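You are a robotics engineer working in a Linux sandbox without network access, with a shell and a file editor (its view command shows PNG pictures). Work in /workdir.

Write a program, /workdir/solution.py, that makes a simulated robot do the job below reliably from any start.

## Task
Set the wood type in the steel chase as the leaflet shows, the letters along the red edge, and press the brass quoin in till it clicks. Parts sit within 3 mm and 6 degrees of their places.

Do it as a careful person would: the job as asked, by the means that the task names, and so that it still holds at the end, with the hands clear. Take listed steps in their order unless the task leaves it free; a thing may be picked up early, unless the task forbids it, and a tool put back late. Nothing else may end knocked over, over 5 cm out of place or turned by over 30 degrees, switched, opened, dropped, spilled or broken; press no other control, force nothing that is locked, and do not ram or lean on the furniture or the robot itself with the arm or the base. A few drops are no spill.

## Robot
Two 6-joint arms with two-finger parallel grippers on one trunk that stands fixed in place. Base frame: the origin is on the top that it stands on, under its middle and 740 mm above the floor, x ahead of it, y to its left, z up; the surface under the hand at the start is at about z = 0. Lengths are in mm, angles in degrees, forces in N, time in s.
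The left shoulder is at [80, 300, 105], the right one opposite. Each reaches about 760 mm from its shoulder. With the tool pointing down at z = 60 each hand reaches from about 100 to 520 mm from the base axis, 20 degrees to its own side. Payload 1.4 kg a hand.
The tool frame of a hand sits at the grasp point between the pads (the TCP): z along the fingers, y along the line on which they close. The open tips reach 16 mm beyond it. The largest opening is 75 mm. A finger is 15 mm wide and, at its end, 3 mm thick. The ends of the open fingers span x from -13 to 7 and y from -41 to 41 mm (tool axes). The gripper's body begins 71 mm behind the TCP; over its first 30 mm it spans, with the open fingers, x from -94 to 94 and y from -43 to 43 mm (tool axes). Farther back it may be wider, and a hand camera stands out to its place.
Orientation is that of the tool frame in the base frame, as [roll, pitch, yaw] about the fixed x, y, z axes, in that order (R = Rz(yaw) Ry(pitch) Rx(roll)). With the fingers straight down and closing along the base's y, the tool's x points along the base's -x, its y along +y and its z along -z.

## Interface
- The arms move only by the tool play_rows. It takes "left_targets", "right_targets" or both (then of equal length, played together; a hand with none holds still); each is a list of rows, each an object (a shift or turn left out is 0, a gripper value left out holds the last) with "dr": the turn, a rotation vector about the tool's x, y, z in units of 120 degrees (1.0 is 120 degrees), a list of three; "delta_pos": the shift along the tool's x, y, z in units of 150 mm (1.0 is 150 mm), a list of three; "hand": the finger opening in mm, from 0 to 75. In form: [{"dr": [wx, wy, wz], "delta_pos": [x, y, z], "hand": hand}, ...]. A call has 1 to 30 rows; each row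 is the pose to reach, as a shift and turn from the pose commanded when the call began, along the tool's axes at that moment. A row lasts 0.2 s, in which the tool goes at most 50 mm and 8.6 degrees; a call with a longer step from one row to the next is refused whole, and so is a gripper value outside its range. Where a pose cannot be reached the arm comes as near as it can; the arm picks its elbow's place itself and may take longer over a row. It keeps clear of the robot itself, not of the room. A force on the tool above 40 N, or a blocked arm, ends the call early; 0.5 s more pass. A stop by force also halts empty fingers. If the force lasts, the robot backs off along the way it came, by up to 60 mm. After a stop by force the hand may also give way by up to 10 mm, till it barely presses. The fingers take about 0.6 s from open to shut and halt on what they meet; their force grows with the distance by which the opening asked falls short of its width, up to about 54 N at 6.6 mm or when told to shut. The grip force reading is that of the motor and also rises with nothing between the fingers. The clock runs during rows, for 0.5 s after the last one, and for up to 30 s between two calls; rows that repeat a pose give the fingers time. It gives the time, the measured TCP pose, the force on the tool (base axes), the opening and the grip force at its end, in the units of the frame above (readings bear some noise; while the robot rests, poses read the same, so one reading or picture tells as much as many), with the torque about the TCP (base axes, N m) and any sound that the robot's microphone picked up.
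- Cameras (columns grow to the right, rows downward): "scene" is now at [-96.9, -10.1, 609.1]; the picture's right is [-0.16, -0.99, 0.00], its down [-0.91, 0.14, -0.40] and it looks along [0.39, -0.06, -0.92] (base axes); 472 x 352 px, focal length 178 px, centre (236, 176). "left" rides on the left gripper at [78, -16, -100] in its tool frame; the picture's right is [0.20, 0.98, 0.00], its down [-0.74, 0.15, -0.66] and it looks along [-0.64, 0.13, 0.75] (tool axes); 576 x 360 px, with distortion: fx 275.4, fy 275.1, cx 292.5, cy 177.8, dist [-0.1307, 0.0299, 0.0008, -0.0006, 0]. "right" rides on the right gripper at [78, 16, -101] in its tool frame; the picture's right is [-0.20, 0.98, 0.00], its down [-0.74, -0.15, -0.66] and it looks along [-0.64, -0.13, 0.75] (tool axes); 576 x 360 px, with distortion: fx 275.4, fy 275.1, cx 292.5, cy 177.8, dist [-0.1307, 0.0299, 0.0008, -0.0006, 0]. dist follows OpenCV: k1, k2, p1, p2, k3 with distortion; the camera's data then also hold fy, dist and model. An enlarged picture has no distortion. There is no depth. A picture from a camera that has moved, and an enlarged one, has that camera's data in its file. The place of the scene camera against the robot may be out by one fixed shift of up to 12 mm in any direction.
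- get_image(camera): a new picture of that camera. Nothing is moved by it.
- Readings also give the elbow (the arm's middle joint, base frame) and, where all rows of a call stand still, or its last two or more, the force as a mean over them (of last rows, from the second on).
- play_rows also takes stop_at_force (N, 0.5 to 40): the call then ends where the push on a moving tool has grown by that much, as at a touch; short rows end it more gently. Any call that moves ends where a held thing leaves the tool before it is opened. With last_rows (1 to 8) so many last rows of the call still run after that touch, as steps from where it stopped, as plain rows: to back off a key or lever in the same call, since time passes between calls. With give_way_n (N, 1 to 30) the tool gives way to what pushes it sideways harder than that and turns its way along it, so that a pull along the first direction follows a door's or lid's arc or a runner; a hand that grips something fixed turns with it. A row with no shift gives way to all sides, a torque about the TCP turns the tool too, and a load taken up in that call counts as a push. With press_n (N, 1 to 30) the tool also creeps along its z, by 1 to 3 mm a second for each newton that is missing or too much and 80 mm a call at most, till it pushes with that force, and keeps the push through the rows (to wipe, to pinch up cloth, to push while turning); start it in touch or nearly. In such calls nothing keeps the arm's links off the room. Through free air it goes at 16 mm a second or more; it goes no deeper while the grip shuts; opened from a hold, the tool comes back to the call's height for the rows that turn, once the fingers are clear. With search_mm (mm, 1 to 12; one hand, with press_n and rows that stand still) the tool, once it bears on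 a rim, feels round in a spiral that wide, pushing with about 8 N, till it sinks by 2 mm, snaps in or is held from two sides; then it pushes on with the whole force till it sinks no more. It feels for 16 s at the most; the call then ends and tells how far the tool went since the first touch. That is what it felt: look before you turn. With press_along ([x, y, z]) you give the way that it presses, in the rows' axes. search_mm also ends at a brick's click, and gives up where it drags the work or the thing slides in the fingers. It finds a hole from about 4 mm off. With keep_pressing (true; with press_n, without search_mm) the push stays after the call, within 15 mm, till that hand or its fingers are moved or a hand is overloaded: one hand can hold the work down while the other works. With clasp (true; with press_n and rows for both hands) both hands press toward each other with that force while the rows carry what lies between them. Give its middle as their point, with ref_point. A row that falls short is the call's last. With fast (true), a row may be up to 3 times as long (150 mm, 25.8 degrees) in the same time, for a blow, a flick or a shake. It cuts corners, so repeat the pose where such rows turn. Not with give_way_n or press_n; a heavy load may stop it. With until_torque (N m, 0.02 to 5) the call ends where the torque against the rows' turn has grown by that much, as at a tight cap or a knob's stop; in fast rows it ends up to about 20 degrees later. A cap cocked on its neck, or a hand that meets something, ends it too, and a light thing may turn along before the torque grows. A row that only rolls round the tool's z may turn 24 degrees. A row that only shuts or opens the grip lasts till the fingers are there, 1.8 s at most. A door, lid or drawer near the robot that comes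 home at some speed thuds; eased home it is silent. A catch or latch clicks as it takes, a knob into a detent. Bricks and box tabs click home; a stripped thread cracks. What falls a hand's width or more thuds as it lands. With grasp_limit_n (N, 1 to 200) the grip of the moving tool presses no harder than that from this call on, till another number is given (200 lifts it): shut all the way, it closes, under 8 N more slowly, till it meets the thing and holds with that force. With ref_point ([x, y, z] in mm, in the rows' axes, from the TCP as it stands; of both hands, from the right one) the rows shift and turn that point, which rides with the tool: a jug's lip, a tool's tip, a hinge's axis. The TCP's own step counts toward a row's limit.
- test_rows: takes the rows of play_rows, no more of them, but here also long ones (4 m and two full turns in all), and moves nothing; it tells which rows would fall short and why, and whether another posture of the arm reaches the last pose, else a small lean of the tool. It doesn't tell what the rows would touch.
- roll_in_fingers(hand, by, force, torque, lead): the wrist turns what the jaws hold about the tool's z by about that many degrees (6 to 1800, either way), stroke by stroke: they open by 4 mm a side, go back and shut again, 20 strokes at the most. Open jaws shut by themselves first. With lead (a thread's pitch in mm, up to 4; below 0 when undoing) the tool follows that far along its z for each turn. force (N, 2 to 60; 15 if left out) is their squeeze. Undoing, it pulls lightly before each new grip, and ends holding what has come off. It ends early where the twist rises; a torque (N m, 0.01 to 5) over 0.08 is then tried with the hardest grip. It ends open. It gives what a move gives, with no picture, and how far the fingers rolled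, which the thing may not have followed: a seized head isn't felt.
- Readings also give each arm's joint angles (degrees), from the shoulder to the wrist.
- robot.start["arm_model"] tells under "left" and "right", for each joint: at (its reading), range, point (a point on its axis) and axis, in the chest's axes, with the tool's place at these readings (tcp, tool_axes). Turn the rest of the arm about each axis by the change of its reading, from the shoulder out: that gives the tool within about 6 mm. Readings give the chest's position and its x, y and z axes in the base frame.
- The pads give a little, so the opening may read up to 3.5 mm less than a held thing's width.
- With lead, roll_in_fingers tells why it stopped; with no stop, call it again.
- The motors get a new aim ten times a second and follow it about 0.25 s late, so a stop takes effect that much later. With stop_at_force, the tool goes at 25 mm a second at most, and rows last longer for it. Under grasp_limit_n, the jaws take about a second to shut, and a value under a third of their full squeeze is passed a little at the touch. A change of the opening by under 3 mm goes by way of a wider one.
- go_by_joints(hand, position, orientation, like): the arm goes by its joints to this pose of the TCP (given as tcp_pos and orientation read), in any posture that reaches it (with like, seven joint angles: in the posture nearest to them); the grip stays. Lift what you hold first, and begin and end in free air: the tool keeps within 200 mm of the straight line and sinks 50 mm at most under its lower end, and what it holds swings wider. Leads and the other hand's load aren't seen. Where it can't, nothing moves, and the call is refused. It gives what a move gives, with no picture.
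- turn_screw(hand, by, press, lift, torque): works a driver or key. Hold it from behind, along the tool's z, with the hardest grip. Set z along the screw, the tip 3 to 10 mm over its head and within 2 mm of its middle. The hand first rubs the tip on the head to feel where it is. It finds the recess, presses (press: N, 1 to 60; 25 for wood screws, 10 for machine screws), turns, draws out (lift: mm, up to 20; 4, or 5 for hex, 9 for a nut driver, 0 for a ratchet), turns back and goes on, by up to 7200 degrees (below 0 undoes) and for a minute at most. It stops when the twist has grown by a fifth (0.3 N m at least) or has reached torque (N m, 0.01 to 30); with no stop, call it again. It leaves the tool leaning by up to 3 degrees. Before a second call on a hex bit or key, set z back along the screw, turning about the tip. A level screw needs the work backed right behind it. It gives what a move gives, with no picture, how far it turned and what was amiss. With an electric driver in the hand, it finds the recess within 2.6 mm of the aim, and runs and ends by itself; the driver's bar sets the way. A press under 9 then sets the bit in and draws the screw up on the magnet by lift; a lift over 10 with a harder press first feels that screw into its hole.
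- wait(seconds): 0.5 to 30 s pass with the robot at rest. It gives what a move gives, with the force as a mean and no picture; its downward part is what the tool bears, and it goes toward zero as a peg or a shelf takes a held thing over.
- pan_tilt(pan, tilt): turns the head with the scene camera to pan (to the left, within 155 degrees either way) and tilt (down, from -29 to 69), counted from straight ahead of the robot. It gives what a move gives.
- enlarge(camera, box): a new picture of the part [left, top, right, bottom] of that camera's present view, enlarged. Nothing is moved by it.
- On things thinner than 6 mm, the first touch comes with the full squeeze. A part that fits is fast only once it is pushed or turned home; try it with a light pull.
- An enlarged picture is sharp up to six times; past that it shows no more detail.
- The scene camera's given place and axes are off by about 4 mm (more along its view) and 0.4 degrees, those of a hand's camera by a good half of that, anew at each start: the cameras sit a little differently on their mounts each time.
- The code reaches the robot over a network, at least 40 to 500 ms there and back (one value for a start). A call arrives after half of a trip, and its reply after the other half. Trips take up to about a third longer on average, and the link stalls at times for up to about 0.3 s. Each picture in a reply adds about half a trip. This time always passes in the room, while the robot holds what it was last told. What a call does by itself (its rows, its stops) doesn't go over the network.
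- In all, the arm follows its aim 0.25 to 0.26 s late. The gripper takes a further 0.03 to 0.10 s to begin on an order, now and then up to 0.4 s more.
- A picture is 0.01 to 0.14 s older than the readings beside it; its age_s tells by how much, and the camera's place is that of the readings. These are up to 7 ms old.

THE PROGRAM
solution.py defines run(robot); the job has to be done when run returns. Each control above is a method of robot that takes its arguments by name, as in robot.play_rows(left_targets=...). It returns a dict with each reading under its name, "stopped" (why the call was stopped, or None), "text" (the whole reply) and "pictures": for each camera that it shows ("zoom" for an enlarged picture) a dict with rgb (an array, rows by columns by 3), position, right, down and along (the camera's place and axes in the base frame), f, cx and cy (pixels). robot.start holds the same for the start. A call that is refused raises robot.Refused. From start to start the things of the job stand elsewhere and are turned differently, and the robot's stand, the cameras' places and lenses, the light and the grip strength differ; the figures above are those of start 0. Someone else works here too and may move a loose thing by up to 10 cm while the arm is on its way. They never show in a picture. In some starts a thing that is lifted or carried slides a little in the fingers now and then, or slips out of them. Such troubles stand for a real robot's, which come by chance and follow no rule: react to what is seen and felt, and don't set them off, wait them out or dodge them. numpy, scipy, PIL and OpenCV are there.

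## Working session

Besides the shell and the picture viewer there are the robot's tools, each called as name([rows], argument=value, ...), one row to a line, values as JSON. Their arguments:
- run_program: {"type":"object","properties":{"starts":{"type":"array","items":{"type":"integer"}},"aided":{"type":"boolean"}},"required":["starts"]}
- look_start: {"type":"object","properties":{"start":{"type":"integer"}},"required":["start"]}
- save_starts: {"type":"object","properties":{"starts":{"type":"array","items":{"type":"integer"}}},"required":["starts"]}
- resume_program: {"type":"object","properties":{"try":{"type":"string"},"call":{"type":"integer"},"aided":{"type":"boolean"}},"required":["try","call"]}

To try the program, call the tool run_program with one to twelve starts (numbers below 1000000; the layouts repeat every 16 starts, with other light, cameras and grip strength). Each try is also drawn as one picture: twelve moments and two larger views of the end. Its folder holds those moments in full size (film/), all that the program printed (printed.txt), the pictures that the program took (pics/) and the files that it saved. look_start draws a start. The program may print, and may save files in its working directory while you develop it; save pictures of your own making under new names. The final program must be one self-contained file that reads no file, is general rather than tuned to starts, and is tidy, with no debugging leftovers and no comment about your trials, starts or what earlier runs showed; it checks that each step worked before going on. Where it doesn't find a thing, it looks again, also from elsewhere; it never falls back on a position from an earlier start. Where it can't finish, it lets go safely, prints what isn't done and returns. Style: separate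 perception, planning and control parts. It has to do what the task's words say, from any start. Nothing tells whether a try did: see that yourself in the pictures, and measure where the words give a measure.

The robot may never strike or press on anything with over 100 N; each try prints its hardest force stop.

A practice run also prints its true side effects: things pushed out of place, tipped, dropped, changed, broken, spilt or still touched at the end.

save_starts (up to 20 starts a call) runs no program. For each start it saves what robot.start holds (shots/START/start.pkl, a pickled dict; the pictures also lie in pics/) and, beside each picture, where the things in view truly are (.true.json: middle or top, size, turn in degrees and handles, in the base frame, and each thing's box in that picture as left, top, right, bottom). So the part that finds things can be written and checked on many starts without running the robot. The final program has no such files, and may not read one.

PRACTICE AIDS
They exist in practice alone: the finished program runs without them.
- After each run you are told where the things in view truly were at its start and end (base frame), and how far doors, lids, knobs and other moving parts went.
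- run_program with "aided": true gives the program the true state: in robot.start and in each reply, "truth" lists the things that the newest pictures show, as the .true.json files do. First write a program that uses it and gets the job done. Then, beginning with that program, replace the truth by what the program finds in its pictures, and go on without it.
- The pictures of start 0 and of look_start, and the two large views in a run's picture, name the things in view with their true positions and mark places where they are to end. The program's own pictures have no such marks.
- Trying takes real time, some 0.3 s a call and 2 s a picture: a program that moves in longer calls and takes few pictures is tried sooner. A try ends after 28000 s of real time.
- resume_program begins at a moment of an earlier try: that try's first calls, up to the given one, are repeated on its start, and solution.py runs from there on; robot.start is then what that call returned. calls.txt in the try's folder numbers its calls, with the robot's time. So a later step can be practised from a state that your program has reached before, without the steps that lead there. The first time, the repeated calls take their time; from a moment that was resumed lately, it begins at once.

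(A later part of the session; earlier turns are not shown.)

```bash
cd /workdir; wc -l src/*; cat src/head.py src/p0_geometry.py src/p1_things.py
```

```text
   12 src/head.py
   77 src/p0_geometry.py
  186 src/p1_things.py
  307 src/p2_view.py
  362 src/p3_things.py
   66 src/p4_scene.py
   98 src/p5_kinematics.py
  296 src/p6_plans.py
  203 src/p7_arm.py
   77 src/p8_eyes.py
  202 src/p9_job.py
 1886 total
import itertools
import math
from collections import Counter
from dataclasses import dataclass, field, replace
from functools import cached_property, lru_cache

import cv2
import numpy as np
from numpy.linalg import norm
from scipy.optimize import linprog
from scipy.spatial import cKDTree
from scipy.spatial.transform import Rotation
# ======================================================================================
# Geometry: poses are 4 x 4 matrices, lengths mm, angles degrees
# ======================================================================================

EX, EY, EZ = np.eye(3)
BALL = np.array([np.divide(way, norm(way)) for way in itertools.product((-1, 0, 1), repeat=3) if any(way)])


def pose_of(position=(0, 0, 0), rotation=None):
    pose = np.eye(4)
    pose[:3, 3] = position
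    if rotation is not None:
        pose[:3, :3] = rotation
    return pose


def turn(vector):
    """Rotation matrix of a rotation vector in degrees."""
    return cv2.Rodrigues(np.radians(np.asarray(vector, float)))[0]


def turn_vector(rotation):
    return Rotation.from_matrix(rotation).as_rotvec(degrees=True)


def inverse(pose):
    return pose_of(-pose[:3, :3].T @ pose[:3, 3], pose[:3, :3].T)


def apply(pose, points):
    return np.asarray(points, float) @ pose[:3, :3].T + pose[:3, 3]


def shifted(pose, shift):
    return pose_of(pose[:3, 3] + shift, pose[:3, :3])


def nudged(pose, step):
    """The pose shifted by step[:3] and turned about its own origin by step[3:], in outer axes."""
    return pose_of(pose[:3, 3] + step[:3], turn(step[3:]) @ pose[:3, :3])


def step_between(start, end):
    """The step that nudges start into end."""
    return np.r_[end[:3, 3] - start[:3, 3], turn_vector(end[:3, :3] @ start[:3, :3].T)]


def gap_between(start, end):
    """Distance and angle between two poses."""
    step = step_between(start, end)
    return norm(step[:3]), norm(step[3:])


def unit(vectors):
    return vectors / np.maximum(norm(vectors, axis=-1, keepdims=True), 1e-9)


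def angle_about(axis, start, end):
    """The turn about axis that brings start closest to end."""
    (a, b, c), (d, e, f), (g, h, i) = axis, start, end
    sine = a * (e * i - f * h) + b * (f * g - d * i) + c * (d * h - e * g)
    return math.degrees(math.atan2(sine, start @ end - (axis @ start) * (axis @ end)))


def turn_onto(start, end):
    """The least rotation that takes the direction start to the direction end."""
    axis = unit(np.cross(start, end))
    return turn(axis * angle_about(axis, start, end))


def box_corners(low, high):
    return np.array(list(itertools.product(*zip(low, high))), float)


def spread(sizes):
    """Information matrix of independent errors of these sizes."""
    return np.diag(1 / np.square(np.asarray(sizes, float)))
# ======================================================================================
# The things of the job
# ======================================================================================
# A thing's own frame has its origin under its middle. As it lies in the finished forme,
# x points to the robot's right, y to the red edge and z up.

GRID = 10.0                         # pitch of the lines on the mat
MAT_SIZE, MAT_TOP = np.array([300.0, 800.0]), 6.0
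TABLE = (-20, -750), (500, 750)     # the area in which things are looked for
LEAFLET_GAP, LEAFLET_SLOPE = 18, 2.8    # the leaflet stands behind the mat and leans back
STAND = [((-60, -55, 0), (62, 55, 60)), ((-60, -35, 0), (42, 35, 700)),     # the camera's pole
         ((20, 195, 0), (100, 405, 4)), ((20, -405, 0), (100, -195, 4))]    # the arms' base plates
OPENING = np.array([121.0, 89.0])   # the inside of the chase
WALL, FLOOR = 12.0, 3.0             # heights of its bars and of its floor
RELIEF = 3.0                        # how far a glyph stands out of its block

# Outlines of the glyphs as seen on the blocks, in tenths of a mm
GLYPHS = {
    "O": "83,0 79,38 68,70 50,96 27,112 0,118 -27,112 -50,96 -68,70 -79,38 -83,0 -79,-38 -68,-70 -50,-96 "
         "-27,-112 0,-118 27,-112 50,-96 68,-70 79,-38 / 45,0 43,25 37,44 28,59 16,68 0,71 -16,68 -28,59 "
         "-37,44 -43,25 -45,0 -43,-25 -37,-44 -28,-59 -16,-68 0,-71 16,-68 28,-59 37,-44 43,-25",
    "bat": "-156,-21 -156,-27 -132,-13 -122,-15 -113,-22 -102,-54 -80,-36 -63,-40 -58,-45 -46,-74 -31,-64 "
           "-17,-82 -5,-89 5,-89 12,-86 29,-66 33,-66 46,-74 58,-45 75,-36 80,-36 102,-54 112,-24 127,-13 "
           "156,-26 138,54 95,85 89,81 60,43 37,27 34,30 35,49 30,85 9,56 -9,56 -29,86 -35,48 -34,30 -36,28 "
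           "-55,39 -89,83 -95,85 -138,54",
    "S": "-4,118 -26,113 -36,108 -49,96 -61,71 -62,56 -60,53 -22,52 -19,54 -15,66 -8,73 8,76 14,74 23,64 24,46"
         " 16,34 -28,13 -49,-2 -60,-16 -64,-26 -67,-54 -62,-78 -55,-91 -41,-106 -21,-116 9,-118 34,-110 54,-93"
         " 66,-68 67,-53 65,-51 26,-50 21,-64 10,-75 -1,-76 -11,-75 -20,-68 -23,-60 -23,-46 -21,-41 -7,-28 "
         "31,-11 55,8 66,31 67,62 59,88 43,106 18,117",
    "Y": "94,118 44,117 4,27 0,23 -10,38 -45,116 -95,115 -25,-37 -23,-112 -21,-117 24,-116 24,-45 26,-36 "
         "96,115",
    "pumpkin": "-93,50 -107,43 -119,29 -130,2 -133,-25 -131,-45 -118,-78 -104,-92 -87,-97 -85,-94 -96,-66 -101,-31 "
               "-97,14 -85,45 -86,50 / 86,51 85,46 97,18 102,-20 99,-62 86,-95 92,-98 107,-91 124,-69 132,-43 "
               "133,-11 126,17 115,36 104,46 / -53,63 -68,54 -84,33 -93,1 -95,-24 -91,-59 -80,-88 -60,-106 -43,-110 "
               "-31,-105 -29,-100 -41,-54 -42,-6 -38,24 -28,56 -37,62 / 45,64 37,62 29,56 37,28 42,-6 41,-61 31,-105"
               " 42,-110 52,-110 63,-105 73,-95 85,-72 92,-41 93,-7 85,27 74,48 62,59 / -3,69 -20,54 -29,33 -34,8 "
               "-36,-35 -31,-72 -23,-95 -10,-111 -5,-114 4,-114 16,-104 22,-93 33,-55 36,-27 33,15 26,40 14,61 5,68 "
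               "/ -7,114 -14,88 -14,78 14,78 15,87 10,112 7,115",
    "word": "-174,-54 -180,-66 -191,-68 -194,-65 -179,-53 / 58,-51 58,-60 52,-67 46,-69 39,-65 42,-60 / -192,-22 "
            "-181,-36 -181,-40 -190,-50 -197,-52 -199,-50 -199,-37 -196,-25 / 39,-21 44,-23 53,-38 46,-48 36,-52 "
            "34,-50 34,-35 / -147,-7 -142,-5 -135,-9 -127,-17 -118,-33 -123,-34 -136,-25 -145,-16 / 66,36 65,26 "
            "71,20 82,19 87,23 87,30 81,37 69,38 / -52,40 -47,36 -44,25 -50,31 / -243,-38 -229,-57 -216,-63 "
            "-204,-76 -194,-80 -173,-78 -159,-63 -143,-74 -128,-79 -107,-77 -93,-63 -73,-74 -59,-73 -53,-69 "
            "-50,-63 -50,-51 -55,-34 -55,-26 -52,-23 -46,-24 -39,-32 -20,-72 -14,-77 -9,-77 -5,-73 2,-57 16,-63 "
            "27,-75 40,-80 60,-77 73,-63 91,-73 103,-75 115,-70 122,-56 133,-57 142,-53 146,-48 149,-48 171,-73 "
            "179,-77 190,-77 196,-71 201,-60 216,-73 227,-76 239,-68 243,-55 236,-22 225,-7 217,-8 215,-11 "
            "226,-47 225,-59 219,-61 211,-53 195,-27 190,-12 181,-8 176,-15 181,-41 181,-60 177,-62 158,-39 "
            "150,-22 148,-8 143,-1 135,0 130,-6 135,-26 135,-41 131,-47 125,-47 117,-38 112,-23 101,-5 94,1 88,2 "
            "83,-2 83,-6 103,-48 103,-59 98,-63 92,-63 80,-54 69,-36 55,-25 41,-3 39,8 34,13 27,11 26,-6 17,-31 "
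            "15,-49 11,-51 5,-47 -4,-33 -17,8 -38,52 -53,73 -63,79 -69,76 -72,68 -66,39 -47,5 -27,-15 -23,-28 "
            "-25,-30 -34,-18 -49,-6 -61,-5 -68,-8 -74,-16 -76,-27 -67,-57 -70,-63 -77,-62 -92,-47 -102,-26 "
            "-119,-6 -133,3 -144,6 -153,5 -160,0 -160,-19 -145,-37 -130,-45 -116,-48 -112,-52 -113,-62 -119,-67 "
            "-133,-67 -147,-59 -158,-48 -163,-37 -171,-32 -187,-13 -193,5 -200,13 -206,10 -206,-4 -216,-35 "
            "-217,-51 -223,-52 -238,-36",
    "K": "-84,116 -10,1 -88,-116 -33,-116 28,-28 36,-22 39,-42 41,-116 86,-117 88,-115 87,116 50,117 41,115 "
         "39,35 36,21 15,46 -33,116",
    "P": "-17,69 -8,73 18,73 26,70 28,16 25,13 -4,11 -13,13 -22,20 -28,34 -28,51 -25,60 / -34,112 -47,105 "
         "-59,94 -73,65 -75,33 -73,19 -66,2 -50,-17 -33,-27 -15,-32 24,-34 28,-38 31,-116 71,-117 74,-115 "
         "75,-76 74,115 72,117 -10,117",
}


@dataclass
class Edges:
    """Points along the edges of a thing."""
    points: np.ndarray
    tangents: np.ndarray    # on a glyph, the ink lies to their left
    faces: np.ndarray       # normals of the two faces that meet there
    inked: np.ndarray       # whether they belong to the glyph

    @staticmethod
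    def of_line(start, end, faces, inked, spacing):
        count = max(round(norm(end - start) / spacing), 1)
        points = start + np.outer((np.arange(count) + 0.5) / count, end - start)
        return Edges(points, np.tile(unit(end - start), (count, 1)), np.tile(faces, (count, 1, 1)),
                     np.full(count, inked))

    @staticmethod
    def of_box(low, high, spacing):
        lines = []
        for start, end in itertools.combinations(box_corners(low, high), 2):
            if np.count_nonzero(start != end) == 1:
                faces = np.diag(np.where(start == low, -1.0, 1.0))[start == end]
                lines.append(Edges.of_line(start, end, faces, False, spacing))
        return Edges.joined(lines)

    @staticmethod
    def joined(pieces):
        return Edges(*(np.concatenate(column) for column in zip(*(vars(piece).values() for piece in pieces))))

    def only(self, chosen):
        return Edges(*(column[chosen] for column in vars(self).values()))

    def at(self, pose):
        return Edges(apply(pose, self.points), self.tangents @ pose[:3, :3].T, self.faces @ pose[:3, :3].T, self.inked)

    def facing(self, eye):
        """How squarely each of the two faces is turned to the eye."""
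        return (self.faces * unit(eye - self.points)[:, None]).sum(2)


class Kind:
    """A kind of thing: a box, which may bear a glyph."""

    def __init__(self, name, width, depth, height, reversible=False, chamfer=0.0):
        self.name, self.width, self.depth, self.body = name, width, depth, height
        self.reversible = reversible        # the same after half a turn
        self.chamfer = chamfer              # the height at which its upright sides begin
        self.outlines = [np.array([pair.split(",") for pair in outline.split()], float) / 10
                         for outline in GLYPHS[name].split("/")] if name in GLYPHS else []
        self.is_block = bool(self.outlines)
        self.height = height + RELIEF * self.is_block
        self.low = np.array([-width / 2, -depth / 2, 0])
        self.high = np.array([width / 2, depth / 2, self.height])
        self.middle = EZ * height / 2
        self.solids = [(self.low, np.r_[self.high[:2], height])]

    def ink(self, points):
        """Which points of the face (x, y) lie on the glyph."""
        within = [[cv2.pointPolygonTest(outline.astype(np.float32), (x, y), False) > 0 for x, y in points.tolist()]
                  for outline in self.outlines]
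        return np.sum(within, 0) % 2 == 1

    @cached_property
    def edges(self):
        pieces = [Edges.of_box(self.low + EZ * self.chamfer, np.r_[self.high[:2], self.body], 2.5)]
        for outline in self.outlines:
            corners = np.c_[outline, np.full(len(outline), self.height)]
            line = Edges.joined([Edges.of_line(start, end, [EZ, EZ], True, 1.8)
                                 for start, end in zip(corners, np.roll(corners, -1, 0))])
            if self.ink((line.points + 0.15 * np.cross(EZ, line.tangents))[:, :2]).mean() < 0.5:
                line.tangents = -line.tangents
            pieces.append(line)
        return Edges.joined(pieces)

    @cached_property
    def face(self):
        """A raster of points over the glyph's plane, and how much of each is ink."""
        x, y = np.meshgrid(*(np.arange(-half + 0.5, half, 0.25) for half in self.high[:2]))
        ink = self.ink(np.c_[x.ravel(), y.ravel()]).reshape(x.shape).astype(np.float32)
        points = np.dstack([x, y, np.full(x.shape, self.height)])
        return points[::2, ::2], cv2.GaussianBlur(ink, (0, 0), 1.2)[::2, ::2]


class Chase(Kind):
    """The steel frame; only the rims of its top face are sharp enough to go by."""

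    def __init__(self, width, depth):
        super().__init__("chase", width, depth, WALL)
        (left, near, _), (right, far, _), (x, y) = self.low, self.high, OPENING / 2
        self.solids = [(np.array([a, b, 0]), np.array([c, d, WALL])) for a, b, c, d in (
            (left, near, -x, far), (x, near, right, far), (left, near, right, -y), (left, y, right, far))]
        self.solids.append((self.low, np.array([right, far, FLOOR])))

    @cached_property
    def edges(self):
        height = WALL - 1.2     # below their bevels
        rims = Edges.joined([Edges.of_box(np.r_[-half, 0], np.r_[half, height], 4)
                             for half in (self.high[:2], OPENING / 2 + 0.4)])
        return rims.only(rims.points[:, 2] == height)


CHASE = Chase(147, 115)
Y, K, P, S = (Kind(name, width, 28, 20) for name, width in (("Y", 23), ("K", 21.5), ("P", 18.5), ("S", 17)))
O = Kind("O", 20, 28, 20, reversible=True)
BAT, WORD, PUMPKIN = (Kind(name, width, 30, 20) for name, width in (("bat", 36), ("word", 53), ("pumpkin", 31)))
STRIP = Kind("strip", 120, 8, 18, reversible=True)
QUOIN = Kind("quoin", 120, 14, 20, reversible=True, chamfer=3.3)

# The leaflet's forme, row by row from the red edge and from left to right
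FORME = [[Y, K, O, O, P, S], [STRIP], [BAT, WORD, PUMPKIN], [STRIP], [QUOIN]]
PARTS = list(itertools.chain(*FORME))

# The hand, in tool axes. A finger's cross-sections: z, how far back it reaches along x, its thickness
TIP = 16.0
FINGER = [(TIP, -5.5, 3.3), (-6, -27, 7.3), (-46, -62, 24), (-72, -62, 24)]
FINGER_FRONT = 6.8
APEX = np.array([5.5, 1.75, 15.3])      # the point of a closed finger, as its camera sees it
HAND_BODY = box_corners([-94, -52, -110], [12, 52, -68])


def hand_hulls(opening):
    """Convex pieces that make up the hand."""
    sections = [box_corners([back, opening / 2, z], [FINGER_FRONT, opening / 2 + thick, z]) for z, back, thick in FINGER]
    pieces = [np.vstack(sections[:2]), np.vstack(sections[1:])]
    return [piece * [1, side, 1] for piece in pieces for side in (1, -1)] + [HAND_BODY]
```

```bash
cd /workdir; cat src/p2_view.py
```

```text
# ======================================================================================
# Perception: pictures, and where they were taken
# ======================================================================================

MAT_TONE = np.array([-0.4, 2.5, 0.0])


class View:
    """A picture with its lens and the pose of its camera."""

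    def __init__(self, picture):
        self.rgb = picture["rgb"]
        self.size = np.array(self.rgb.shape[1::-1])
        self.focal = np.array([picture["f"], picture.get("fy", picture["f"])])
        self.centre = np.array([picture["cx"], picture["cy"]]) - 0.5
        self.distortion = np.array(picture.get("dist", np.zeros(5)), float)
        axes = np.array([picture["right"], picture["down"], picture["along"]], float).T
        self.pose = pose_of(picture["position"], Rotation.from_matrix(axes).as_matrix())
        self.clear = np.pad(np.ones(self.size[::-1] - 4, bool), 2)

    @property
    def eye(self):
        return self.pose[:3, 3]

    def _bend(self, flat):
        k1, k2, p1, p2, k3 = self.distortion
        x, y = flat[..., 0], flat[..., 1]
        r2 = np.minimum(x * x + y * y, 3)
        gain = r2 * (k1 + r2 * (k2 + r2 * k3))
        return np.stack([x * gain + 2 * p1 * x * y + p2 * (r2 + 2 * x * x),
                         y * gain + 2 * p2 * x * y + p1 * (r2 + 2 * y * y)], -1)

    def project(self, points):
        local = (np.asarray(points, float) - self.eye) @ self.pose[:3, :3]
        flat = local[..., :2] / np.maximum(local[..., 2:], 1)
        if self.distortion.any():
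            flat = flat + self._bend(flat)
        return flat * self.focal + self.centre

    def rays(self, pixels):
        """Directions of pixels in the camera's own axes."""
        bent = flat = (np.asarray(pixels, float) - self.centre) / self.focal
        for _ in range(10 if self.distortion.any() else 0):
            flat = bent - self._bend(flat)
        return np.concatenate([flat, np.ones_like(flat[..., :1])], -1)

    def on_level(self, pixels, height):
        """Where the rays of pixels meet the level plane at that height."""
        rays = self.rays(pixels) @ self.pose[:3, :3].T
        return self.eye + rays * (height - self.eye[2]) / np.minimum(rays[..., 2:], -1e-3)

    def shows(self, pixels):
        """Which pixels lie in the picture and aren't hidden by the robot."""
        columns, rows = np.moveaxis(np.clip(np.round(pixels), 0, self.size - 1).astype(int), -1, 0)
        return self.clear[rows, columns]

    def hide(self, points):
        """Marks the hull of these points as blocked from sight."""
        corners = np.clip(self.project(points), -9000, 9000).astype(np.int32)
        self.clear = cv2.fillConvexPoly(self.clear.astype(np.uint8), cv2.convexHull(corners), 0) > 0

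    def scale(self, point):
        """Pixels per mm at that point."""
        return self.focal[0] / max((point - self.eye) @ self.pose[:3, 2], 1)

    @cached_property
    def colours(self):
        return cv2.GaussianBlur(self.rgb.astype(np.float32), (0, 0), 0.7)

    @cached_property
    def raw_tones(self):
        return np.log(self.colours + 15) @ np.float32([[1, 0.17, 0.5], [0, 0.17, -1], [-1, 0.17, 0.5]])

    @cached_property
    def cast(self):
        """The colour cast, as judged by the mat."""
        few = self.raw_tones[::3, ::3].reshape(-1, 3)
        cool = few[(few[:, 0] < -0.12) & (few[:, 1] > 2.1)]
        return np.float32((np.median(cool, 0) - MAT_TONE) * [1, 0, 1]) if len(cool) > 0.02 * len(few) else 0

    @cached_property
    def tones(self):
        """Warmth, lightness and purpleness."""
        return self.raw_tones - self.cast

    @cached_property
    def blue(self):
        return is_blue(self.tones)


def match_exposure(tiles, whole):
    """Gives enlarged parts of a picture the exposure of the whole."""
    for tile in tiles:
        small = cv2.resize(tile.rgb, (40, 30), interpolation=cv2.INTER_AREA)
        pixels = (np.dstack(np.meshgrid(np.arange(40), np.arange(30))) + 0.5) * tile.size / [40, 30]
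        wanted = sample(whole.colours, tile.rays(pixels)[..., :2] * whole.focal + whole.centre)
        fair = np.maximum(small, wanted).max(2) < 235
        if fair.sum() > 20:
            tile.rgb = tile.rgb * np.float32(wanted[fair].mean(0) / small[fair].mean(0))


def top_view(views, low, high, height, scale):
    """Views from one eye, pieced together as a picture of the level area from low to high."""
    eye = views[0].eye
    columns, rows = ((np.array(high) - low)[::-1] * scale).astype(int)
    top = View({"rgb": np.zeros((rows, columns, 3), np.float32), "f": (eye[2] - height) * scale,
                "cx": (high[1] - eye[1]) * scale, "cy": (high[0] - eye[0]) * scale,
                "position": eye, "right": -EY, "down": -EX, "along": -EZ})
    ground = top.on_level(np.dstack(np.meshgrid(np.arange(columns), np.arange(rows))), height)
    shown = np.zeros((rows, columns), bool)
    for view in views:
        corners = view.size * box_corners([0, 0], [1, 1])
        reached = np.clip(top.project(view.on_level(corners, height)), 0, top.size).astype(int)
        (left, upper), (right, lower) = (reached.min(0), reached.max(0)) if len(views) > 1 else ((0, 0), top.size)
        if left < right and upper < lower:
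            area = np.s_[upper:lower, left:right]
            pixels = view.project(ground[area])
            taken = view.shows(pixels)
            painted = taken | ~shown[area] & ((pixels >= 0) & (pixels < view.size)).all(2)
            top.rgb[area][painted] = sample(view.rgb, pixels)[painted]
            shown[area] |= taken
    top.clear &= shown
    return top


def sample(image, pixels):
    """The image's values at these (rows x columns x 2) pixel positions."""
    pixels = np.asarray(pixels, np.float32)
    return cv2.remap(image, pixels[..., 0], pixels[..., 1], cv2.INTER_LINEAR,
                     borderMode=cv2.BORDER_REPLICATE)


def is_blue(tones):
    return tones[..., 0] < MAT_TONE[0] / 2


def finger_point(view, y):
    """The point of the finger that ends near this y, in a view that is posed in tool axes."""
    ys, zs = np.arange(y - 12, y + 12, 0.1), np.arange(2, 32, 0.1)
    pixels = view.project(np.stack(np.broadcast_arrays(APEX[0], ys[None], zs[:, None]), -1))
    light = sample(view.colours[..., 2], pixels)
    dark = light < (np.percentile(light, 2) + np.median(light[-80:])) / 2
    if not dark[0].any():
        return None
    patches = cv2.connectedComponents(np.uint8(dark))[1]
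    finger = patches == np.bincount(patches[0][dark[0]]).argmax()
    last = np.flatnonzero(np.r_[99, finger.sum(1)] > 12)[-1] - 1
    if last < 30 or finger[last - 20].sum() > 75 or is_blue(sample(view.tones, pixels))[last + 5:].mean() < 0.9:
        return None
    return np.array([APEX[0], ys[np.nonzero(finger[last - 6:last])[1]].mean(), zs[last]])


def mount_from_fingers(view, opening):
    """The camera's pose in the tool frame, shifted till the open fingers show where they are."""
    apart = opening + 2 * APEX[1]
    points = [finger_point(view, side * apart / 2) for side in (-1, 1)]
    if any(point is None for point in points):
        return None
    rays = unit(np.array(points) - view.eye)
    lengths, misfit, _, _ = np.linalg.lstsq(rays.T * [-1, 1], apart * EY, rcond=None)
    shift = APEX * [1, 0, 1] - view.eye - lengths @ rays / 2
    return shifted(view.pose, shift) if misfit[0] < 1.5 and norm(shift) < 10 else None


def grid_lines(view):
    """Rays to points on the mat's light lines, and the planes through the eye that hold them."""
    image = cv2.GaussianBlur(view.rgb.astype(np.float32), (0, 0), 1.0)
    on_mat = cv2.erode((view.blue & view.clear).astype(np.uint8), np.ones((7, 7)), borderValue=0) > 0
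    grey = np.log(image.mean(2) + 5)
    gx, gy, gxx, gyy, gxy = (cv2.Sobel(grey, cv2.CV_32F, dx, dy, scale=2 ** (dx + dy) / 16)
                             for dx, dy in ((1, 0), (0, 1), (2, 0), (0, 2), (1, 1)))
    root = np.hypot((gxx - gyy) / 2, gxy)
    across, along = (gxx + gyy) / 2 - root, (gxx + gyy) / 2 + root
    angle = np.arctan2(cv2.GaussianBlur(-gxy, (0, 0), 1.5), cv2.GaussianBlur((gyy - gxx) / 2, (0, 0), 1.5)) / 2
    offset = -(gx * np.cos(angle) + gy * np.sin(angle)) / np.minimum(across, -1e-6)
    found = on_mat & (across < -0.006) & (np.abs(offset) < 0.6) & (np.abs(along) < -0.5 * across)
    normals = np.stack([np.cos(angle[found]), np.sin(angle[found])], 1)
    pixels = np.argwhere(found)[:, ::-1] + offset[found][:, None] * normals
    if len(pixels) < 50:
        return np.zeros((0, 3)), np.zeros((0, 3))
    tangents, tree = normals[:, ::-1] * [-1, 1], cKDTree(pixels)
    for span in (4, 9):
        (miss_a, a), (miss_b, b) = tree.query(pixels + span * tangents), tree.query(pixels - span * tangents)
        met = np.maximum(miss_a, miss_b) < 1.3
        tangents = np.where(met[:, None], unit(pixels[a] - pixels[b]), tangents)
    rays = view.rays(pixels[met])
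    return rays, unit(np.cross(rays, view.rays((pixels + tangents)[met])))


def square_to_grid(rotation, planes):
    """Turns the camera till the lines run along the axes; tells for each line the axis it crosses."""
    for tolerance in (0.15, 0.1, 0.07, 0.05, 0.03, 0.02, 0.02, 0.02):
        normals = planes @ rotation.T
        crosses = (np.abs(normals[:, 1]) > np.abs(normals[:, 0])).astype(int)
        directions = np.eye(3)[1 - crosses]
        misfit = (normals * directions).sum(1)
        slope = np.cross(normals, directions)
        weighted = slope.T / (1 + (misfit / tolerance) ** 2) ** 2
        rotation = turn(np.degrees(-np.linalg.solve(weighted @ slope + 0.05 * np.eye(3), weighted @ misfit))) @ rotation
    return rotation, crosses, np.abs(misfit) < 0.08


def grid_guesses(rotation, eye, rays, crosses):
    """Camera poses near this one at which the lines fall into step with the grid, best first."""
    few = slice(None, None, len(rays) // 500 + 1)
    rays, crosses = rays[few], crosses[few]
    heights = eye[2] + np.arange(-18, 18.1, 0.4)
    guesses = []
    for lean in itertools.product((-0.5, 0, 0.5), repeat=2):
        leaned = turn(np.r_[lean, 0] * min(1, 200 / eye[2])) @ rotation
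        flat = rays @ leaned.T
        flat = flat[:, :2] / -flat[:, 2:]
        weight = np.exp(-((flat - np.median(flat, 0)) ** 2).sum(1) / 0.6)
        beat = np.stack([np.exp(2j * np.pi / GRID * np.outer(heights, flat[crosses == k, k]).astype(np.float32))
                         @ weight[crosses == k] for k in (0, 1)], 1)
        best = np.abs(beat).sum(1).argmax()
        position = np.r_[-np.angle(beat[best]) * GRID / (2 * np.pi), heights[best]]
        guesses.append((np.abs(beat[best]).sum(), pose_of(position, leaned)))
    return [pose for _, pose in sorted(guesses, key=lambda guess: -guess[0])]


def lock_to_grid(camera, rays, crosses, focal):
    """Refines a camera pose on the grid; gives it with its information and the share of lines met."""
    axes = np.eye(3)[crosses]
    for tolerance in (3, 2, 1.5, 1, 0.7, 0.5, 0.4, 0.4):
        world = rays @ camera[:3, :3].T
        reach = (world * axes).sum(1) / -world[:, 2]
        gradient = camera[2, 3] * (axes + reach[:, None] * EZ) / -world[:, 2:]
        mm_per_pixel = norm(gradient, axis=1) / focal
        misfit = ((camera[crosses, 3] + camera[2, 3] * reach + GRID / 2) % GRID - GRID / 2) / mm_per_pixel
        slope = np.c_[axes[:, :2], reach, np.radians(np.cross(world, gradient))] / mm_per_pixel[:, None]
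        weighted = slope.T / (1 + (misfit / tolerance) ** 2) ** 2
        information = weighted @ slope + 1e-3 * np.eye(6)
        camera = nudged(camera, -np.linalg.solve(information, weighted @ misfit))
    share = min(np.mean(np.abs(misfit[crosses == k]) < 0.8) for k in (0, 1))
    return camera, information, share


def locate_on_grid(views, grid):
    """The true pose of the camera that took these views, to the nearest grid cell of its given
    pose; None where too little of the mat shows. grid is the frame of a crossing of lines."""
    rays, planes = (np.vstack(each) for each in zip(*map(grid_lines, views)))
    given = inverse(grid) @ views[0].pose
    below = (rays @ given[:3, :3].T)[:, 2] < -0.4 * norm(rays, axis=1)
    few = slice(None, None, int(below.sum()) // 12000 + 1)
    rays, planes = rays[below][few], planes[below][few]
    if len(rays) < 400:
        return None
    rotation, crosses, straight = square_to_grid(given[:3, :3], planes)
    rays, crosses = rays[straight], crosses[straight]
    if min(np.sum(crosses == 0), np.sum(crosses == 1)) < 120:
        return None
    for guess in grid_guesses(rotation, given[:3, 3], rays, crosses)[:4]:
        camera, information, share = lock_to_grid(guess, rays, crosses, views[0].focal[0])
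        if share > 0.8 and np.linalg.inv(information)[2, 2] < 0.5 ** 2:
            middle = np.median(rays, 0)
            spots = [pose[:3, 3] - pose[:3, :3] @ middle * pose[2, 3] / (pose[2, :3] @ middle)
                     for pose in (given, camera)]
            return grid @ shifted(camera, np.round((spots[0] - spots[1]) / GRID) * GRID)
    return None


@dataclass
class Mat:
    """The cutting mat; its pose is that of the middle of its top, where two lines cross."""
    pose: np.ndarray

    def inset(self, points):
        """How far inside the mat's border points lie."""
        return (MAT_SIZE / 2 - np.abs(apply(inverse(self.pose), points)[..., :2])).min(-1)

    @property
    def corners(self):
        return apply(self.pose, box_corners([*-MAT_SIZE / 2, 0], [*MAT_SIZE / 2, 0]))

    def borders_near(self, point, reach):
        """The outward directions of the borders within reach of a point."""
        local = apply(inverse(self.pose), point)
        inset = MAT_SIZE / 2 - np.abs(local[:2])
        return [self.pose[:3, k] * np.sign(local[k]) for k in (0, 1) if abs(inset[k]) < reach and inset.min() > -reach]


def find_mat(whole, tiles):
    """The mat and the true pose of the camera, from a whole picture and its enlarged tiles."""
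    rough = top_view([whole], *TABLE, MAT_TOP, 0.25)
    blue = cv2.morphologyEx((rough.blue & rough.clear).astype(np.uint8), cv2.MORPH_OPEN, np.ones((7, 7)))
    if blue.sum() < 2000:
        return None
    spots = rough.on_level(np.argwhere(blue)[:, ::-1], MAT_TOP)
    middle, _, angle = cv2.minAreaRect(spots[:, :2].astype(np.float32))
    grid = pose_of([*middle, MAT_TOP], turn(EZ * ((angle + 45) % 90 - 45)))
    camera = locate_on_grid(tiles, grid)
    if camera is None:
        return None
    central = whole.project(grid[:3, 3])
    whole.pose = camera
    drift = grid[:3, 3] - whole.on_level(central, MAT_TOP)
    grid, camera = shifted(grid, drift), shifted(camera, drift)
    for view in (whole, *tiles):
        view.pose = camera
    fine = top_view(tiles, *TABLE, MAT_TOP, 0.5)
    cells = np.dstack(np.meshgrid(np.arange(-30, 30) + 0.5, np.arange(-65, 65) + 0.5, [0], indexing="ij"))
    pixels = fine.project(apply(grid, GRID * cells))
    votes = (np.where(is_blue(sample(fine.tones, pixels)), 1, -0.3) * fine.shows(pixels)).astype(np.float32)
    cover = cv2.matchTemplate(votes, np.ones((MAT_SIZE / GRID).astype(int), np.float32), cv2.TM_CCORR)
    corner = GRID * (cells[np.unravel_index(cover.argmax(), cover.shape)][:2] - 0.5)
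    return Mat(grid @ pose_of([*(corner + MAT_SIZE / 2), 0])), camera
```

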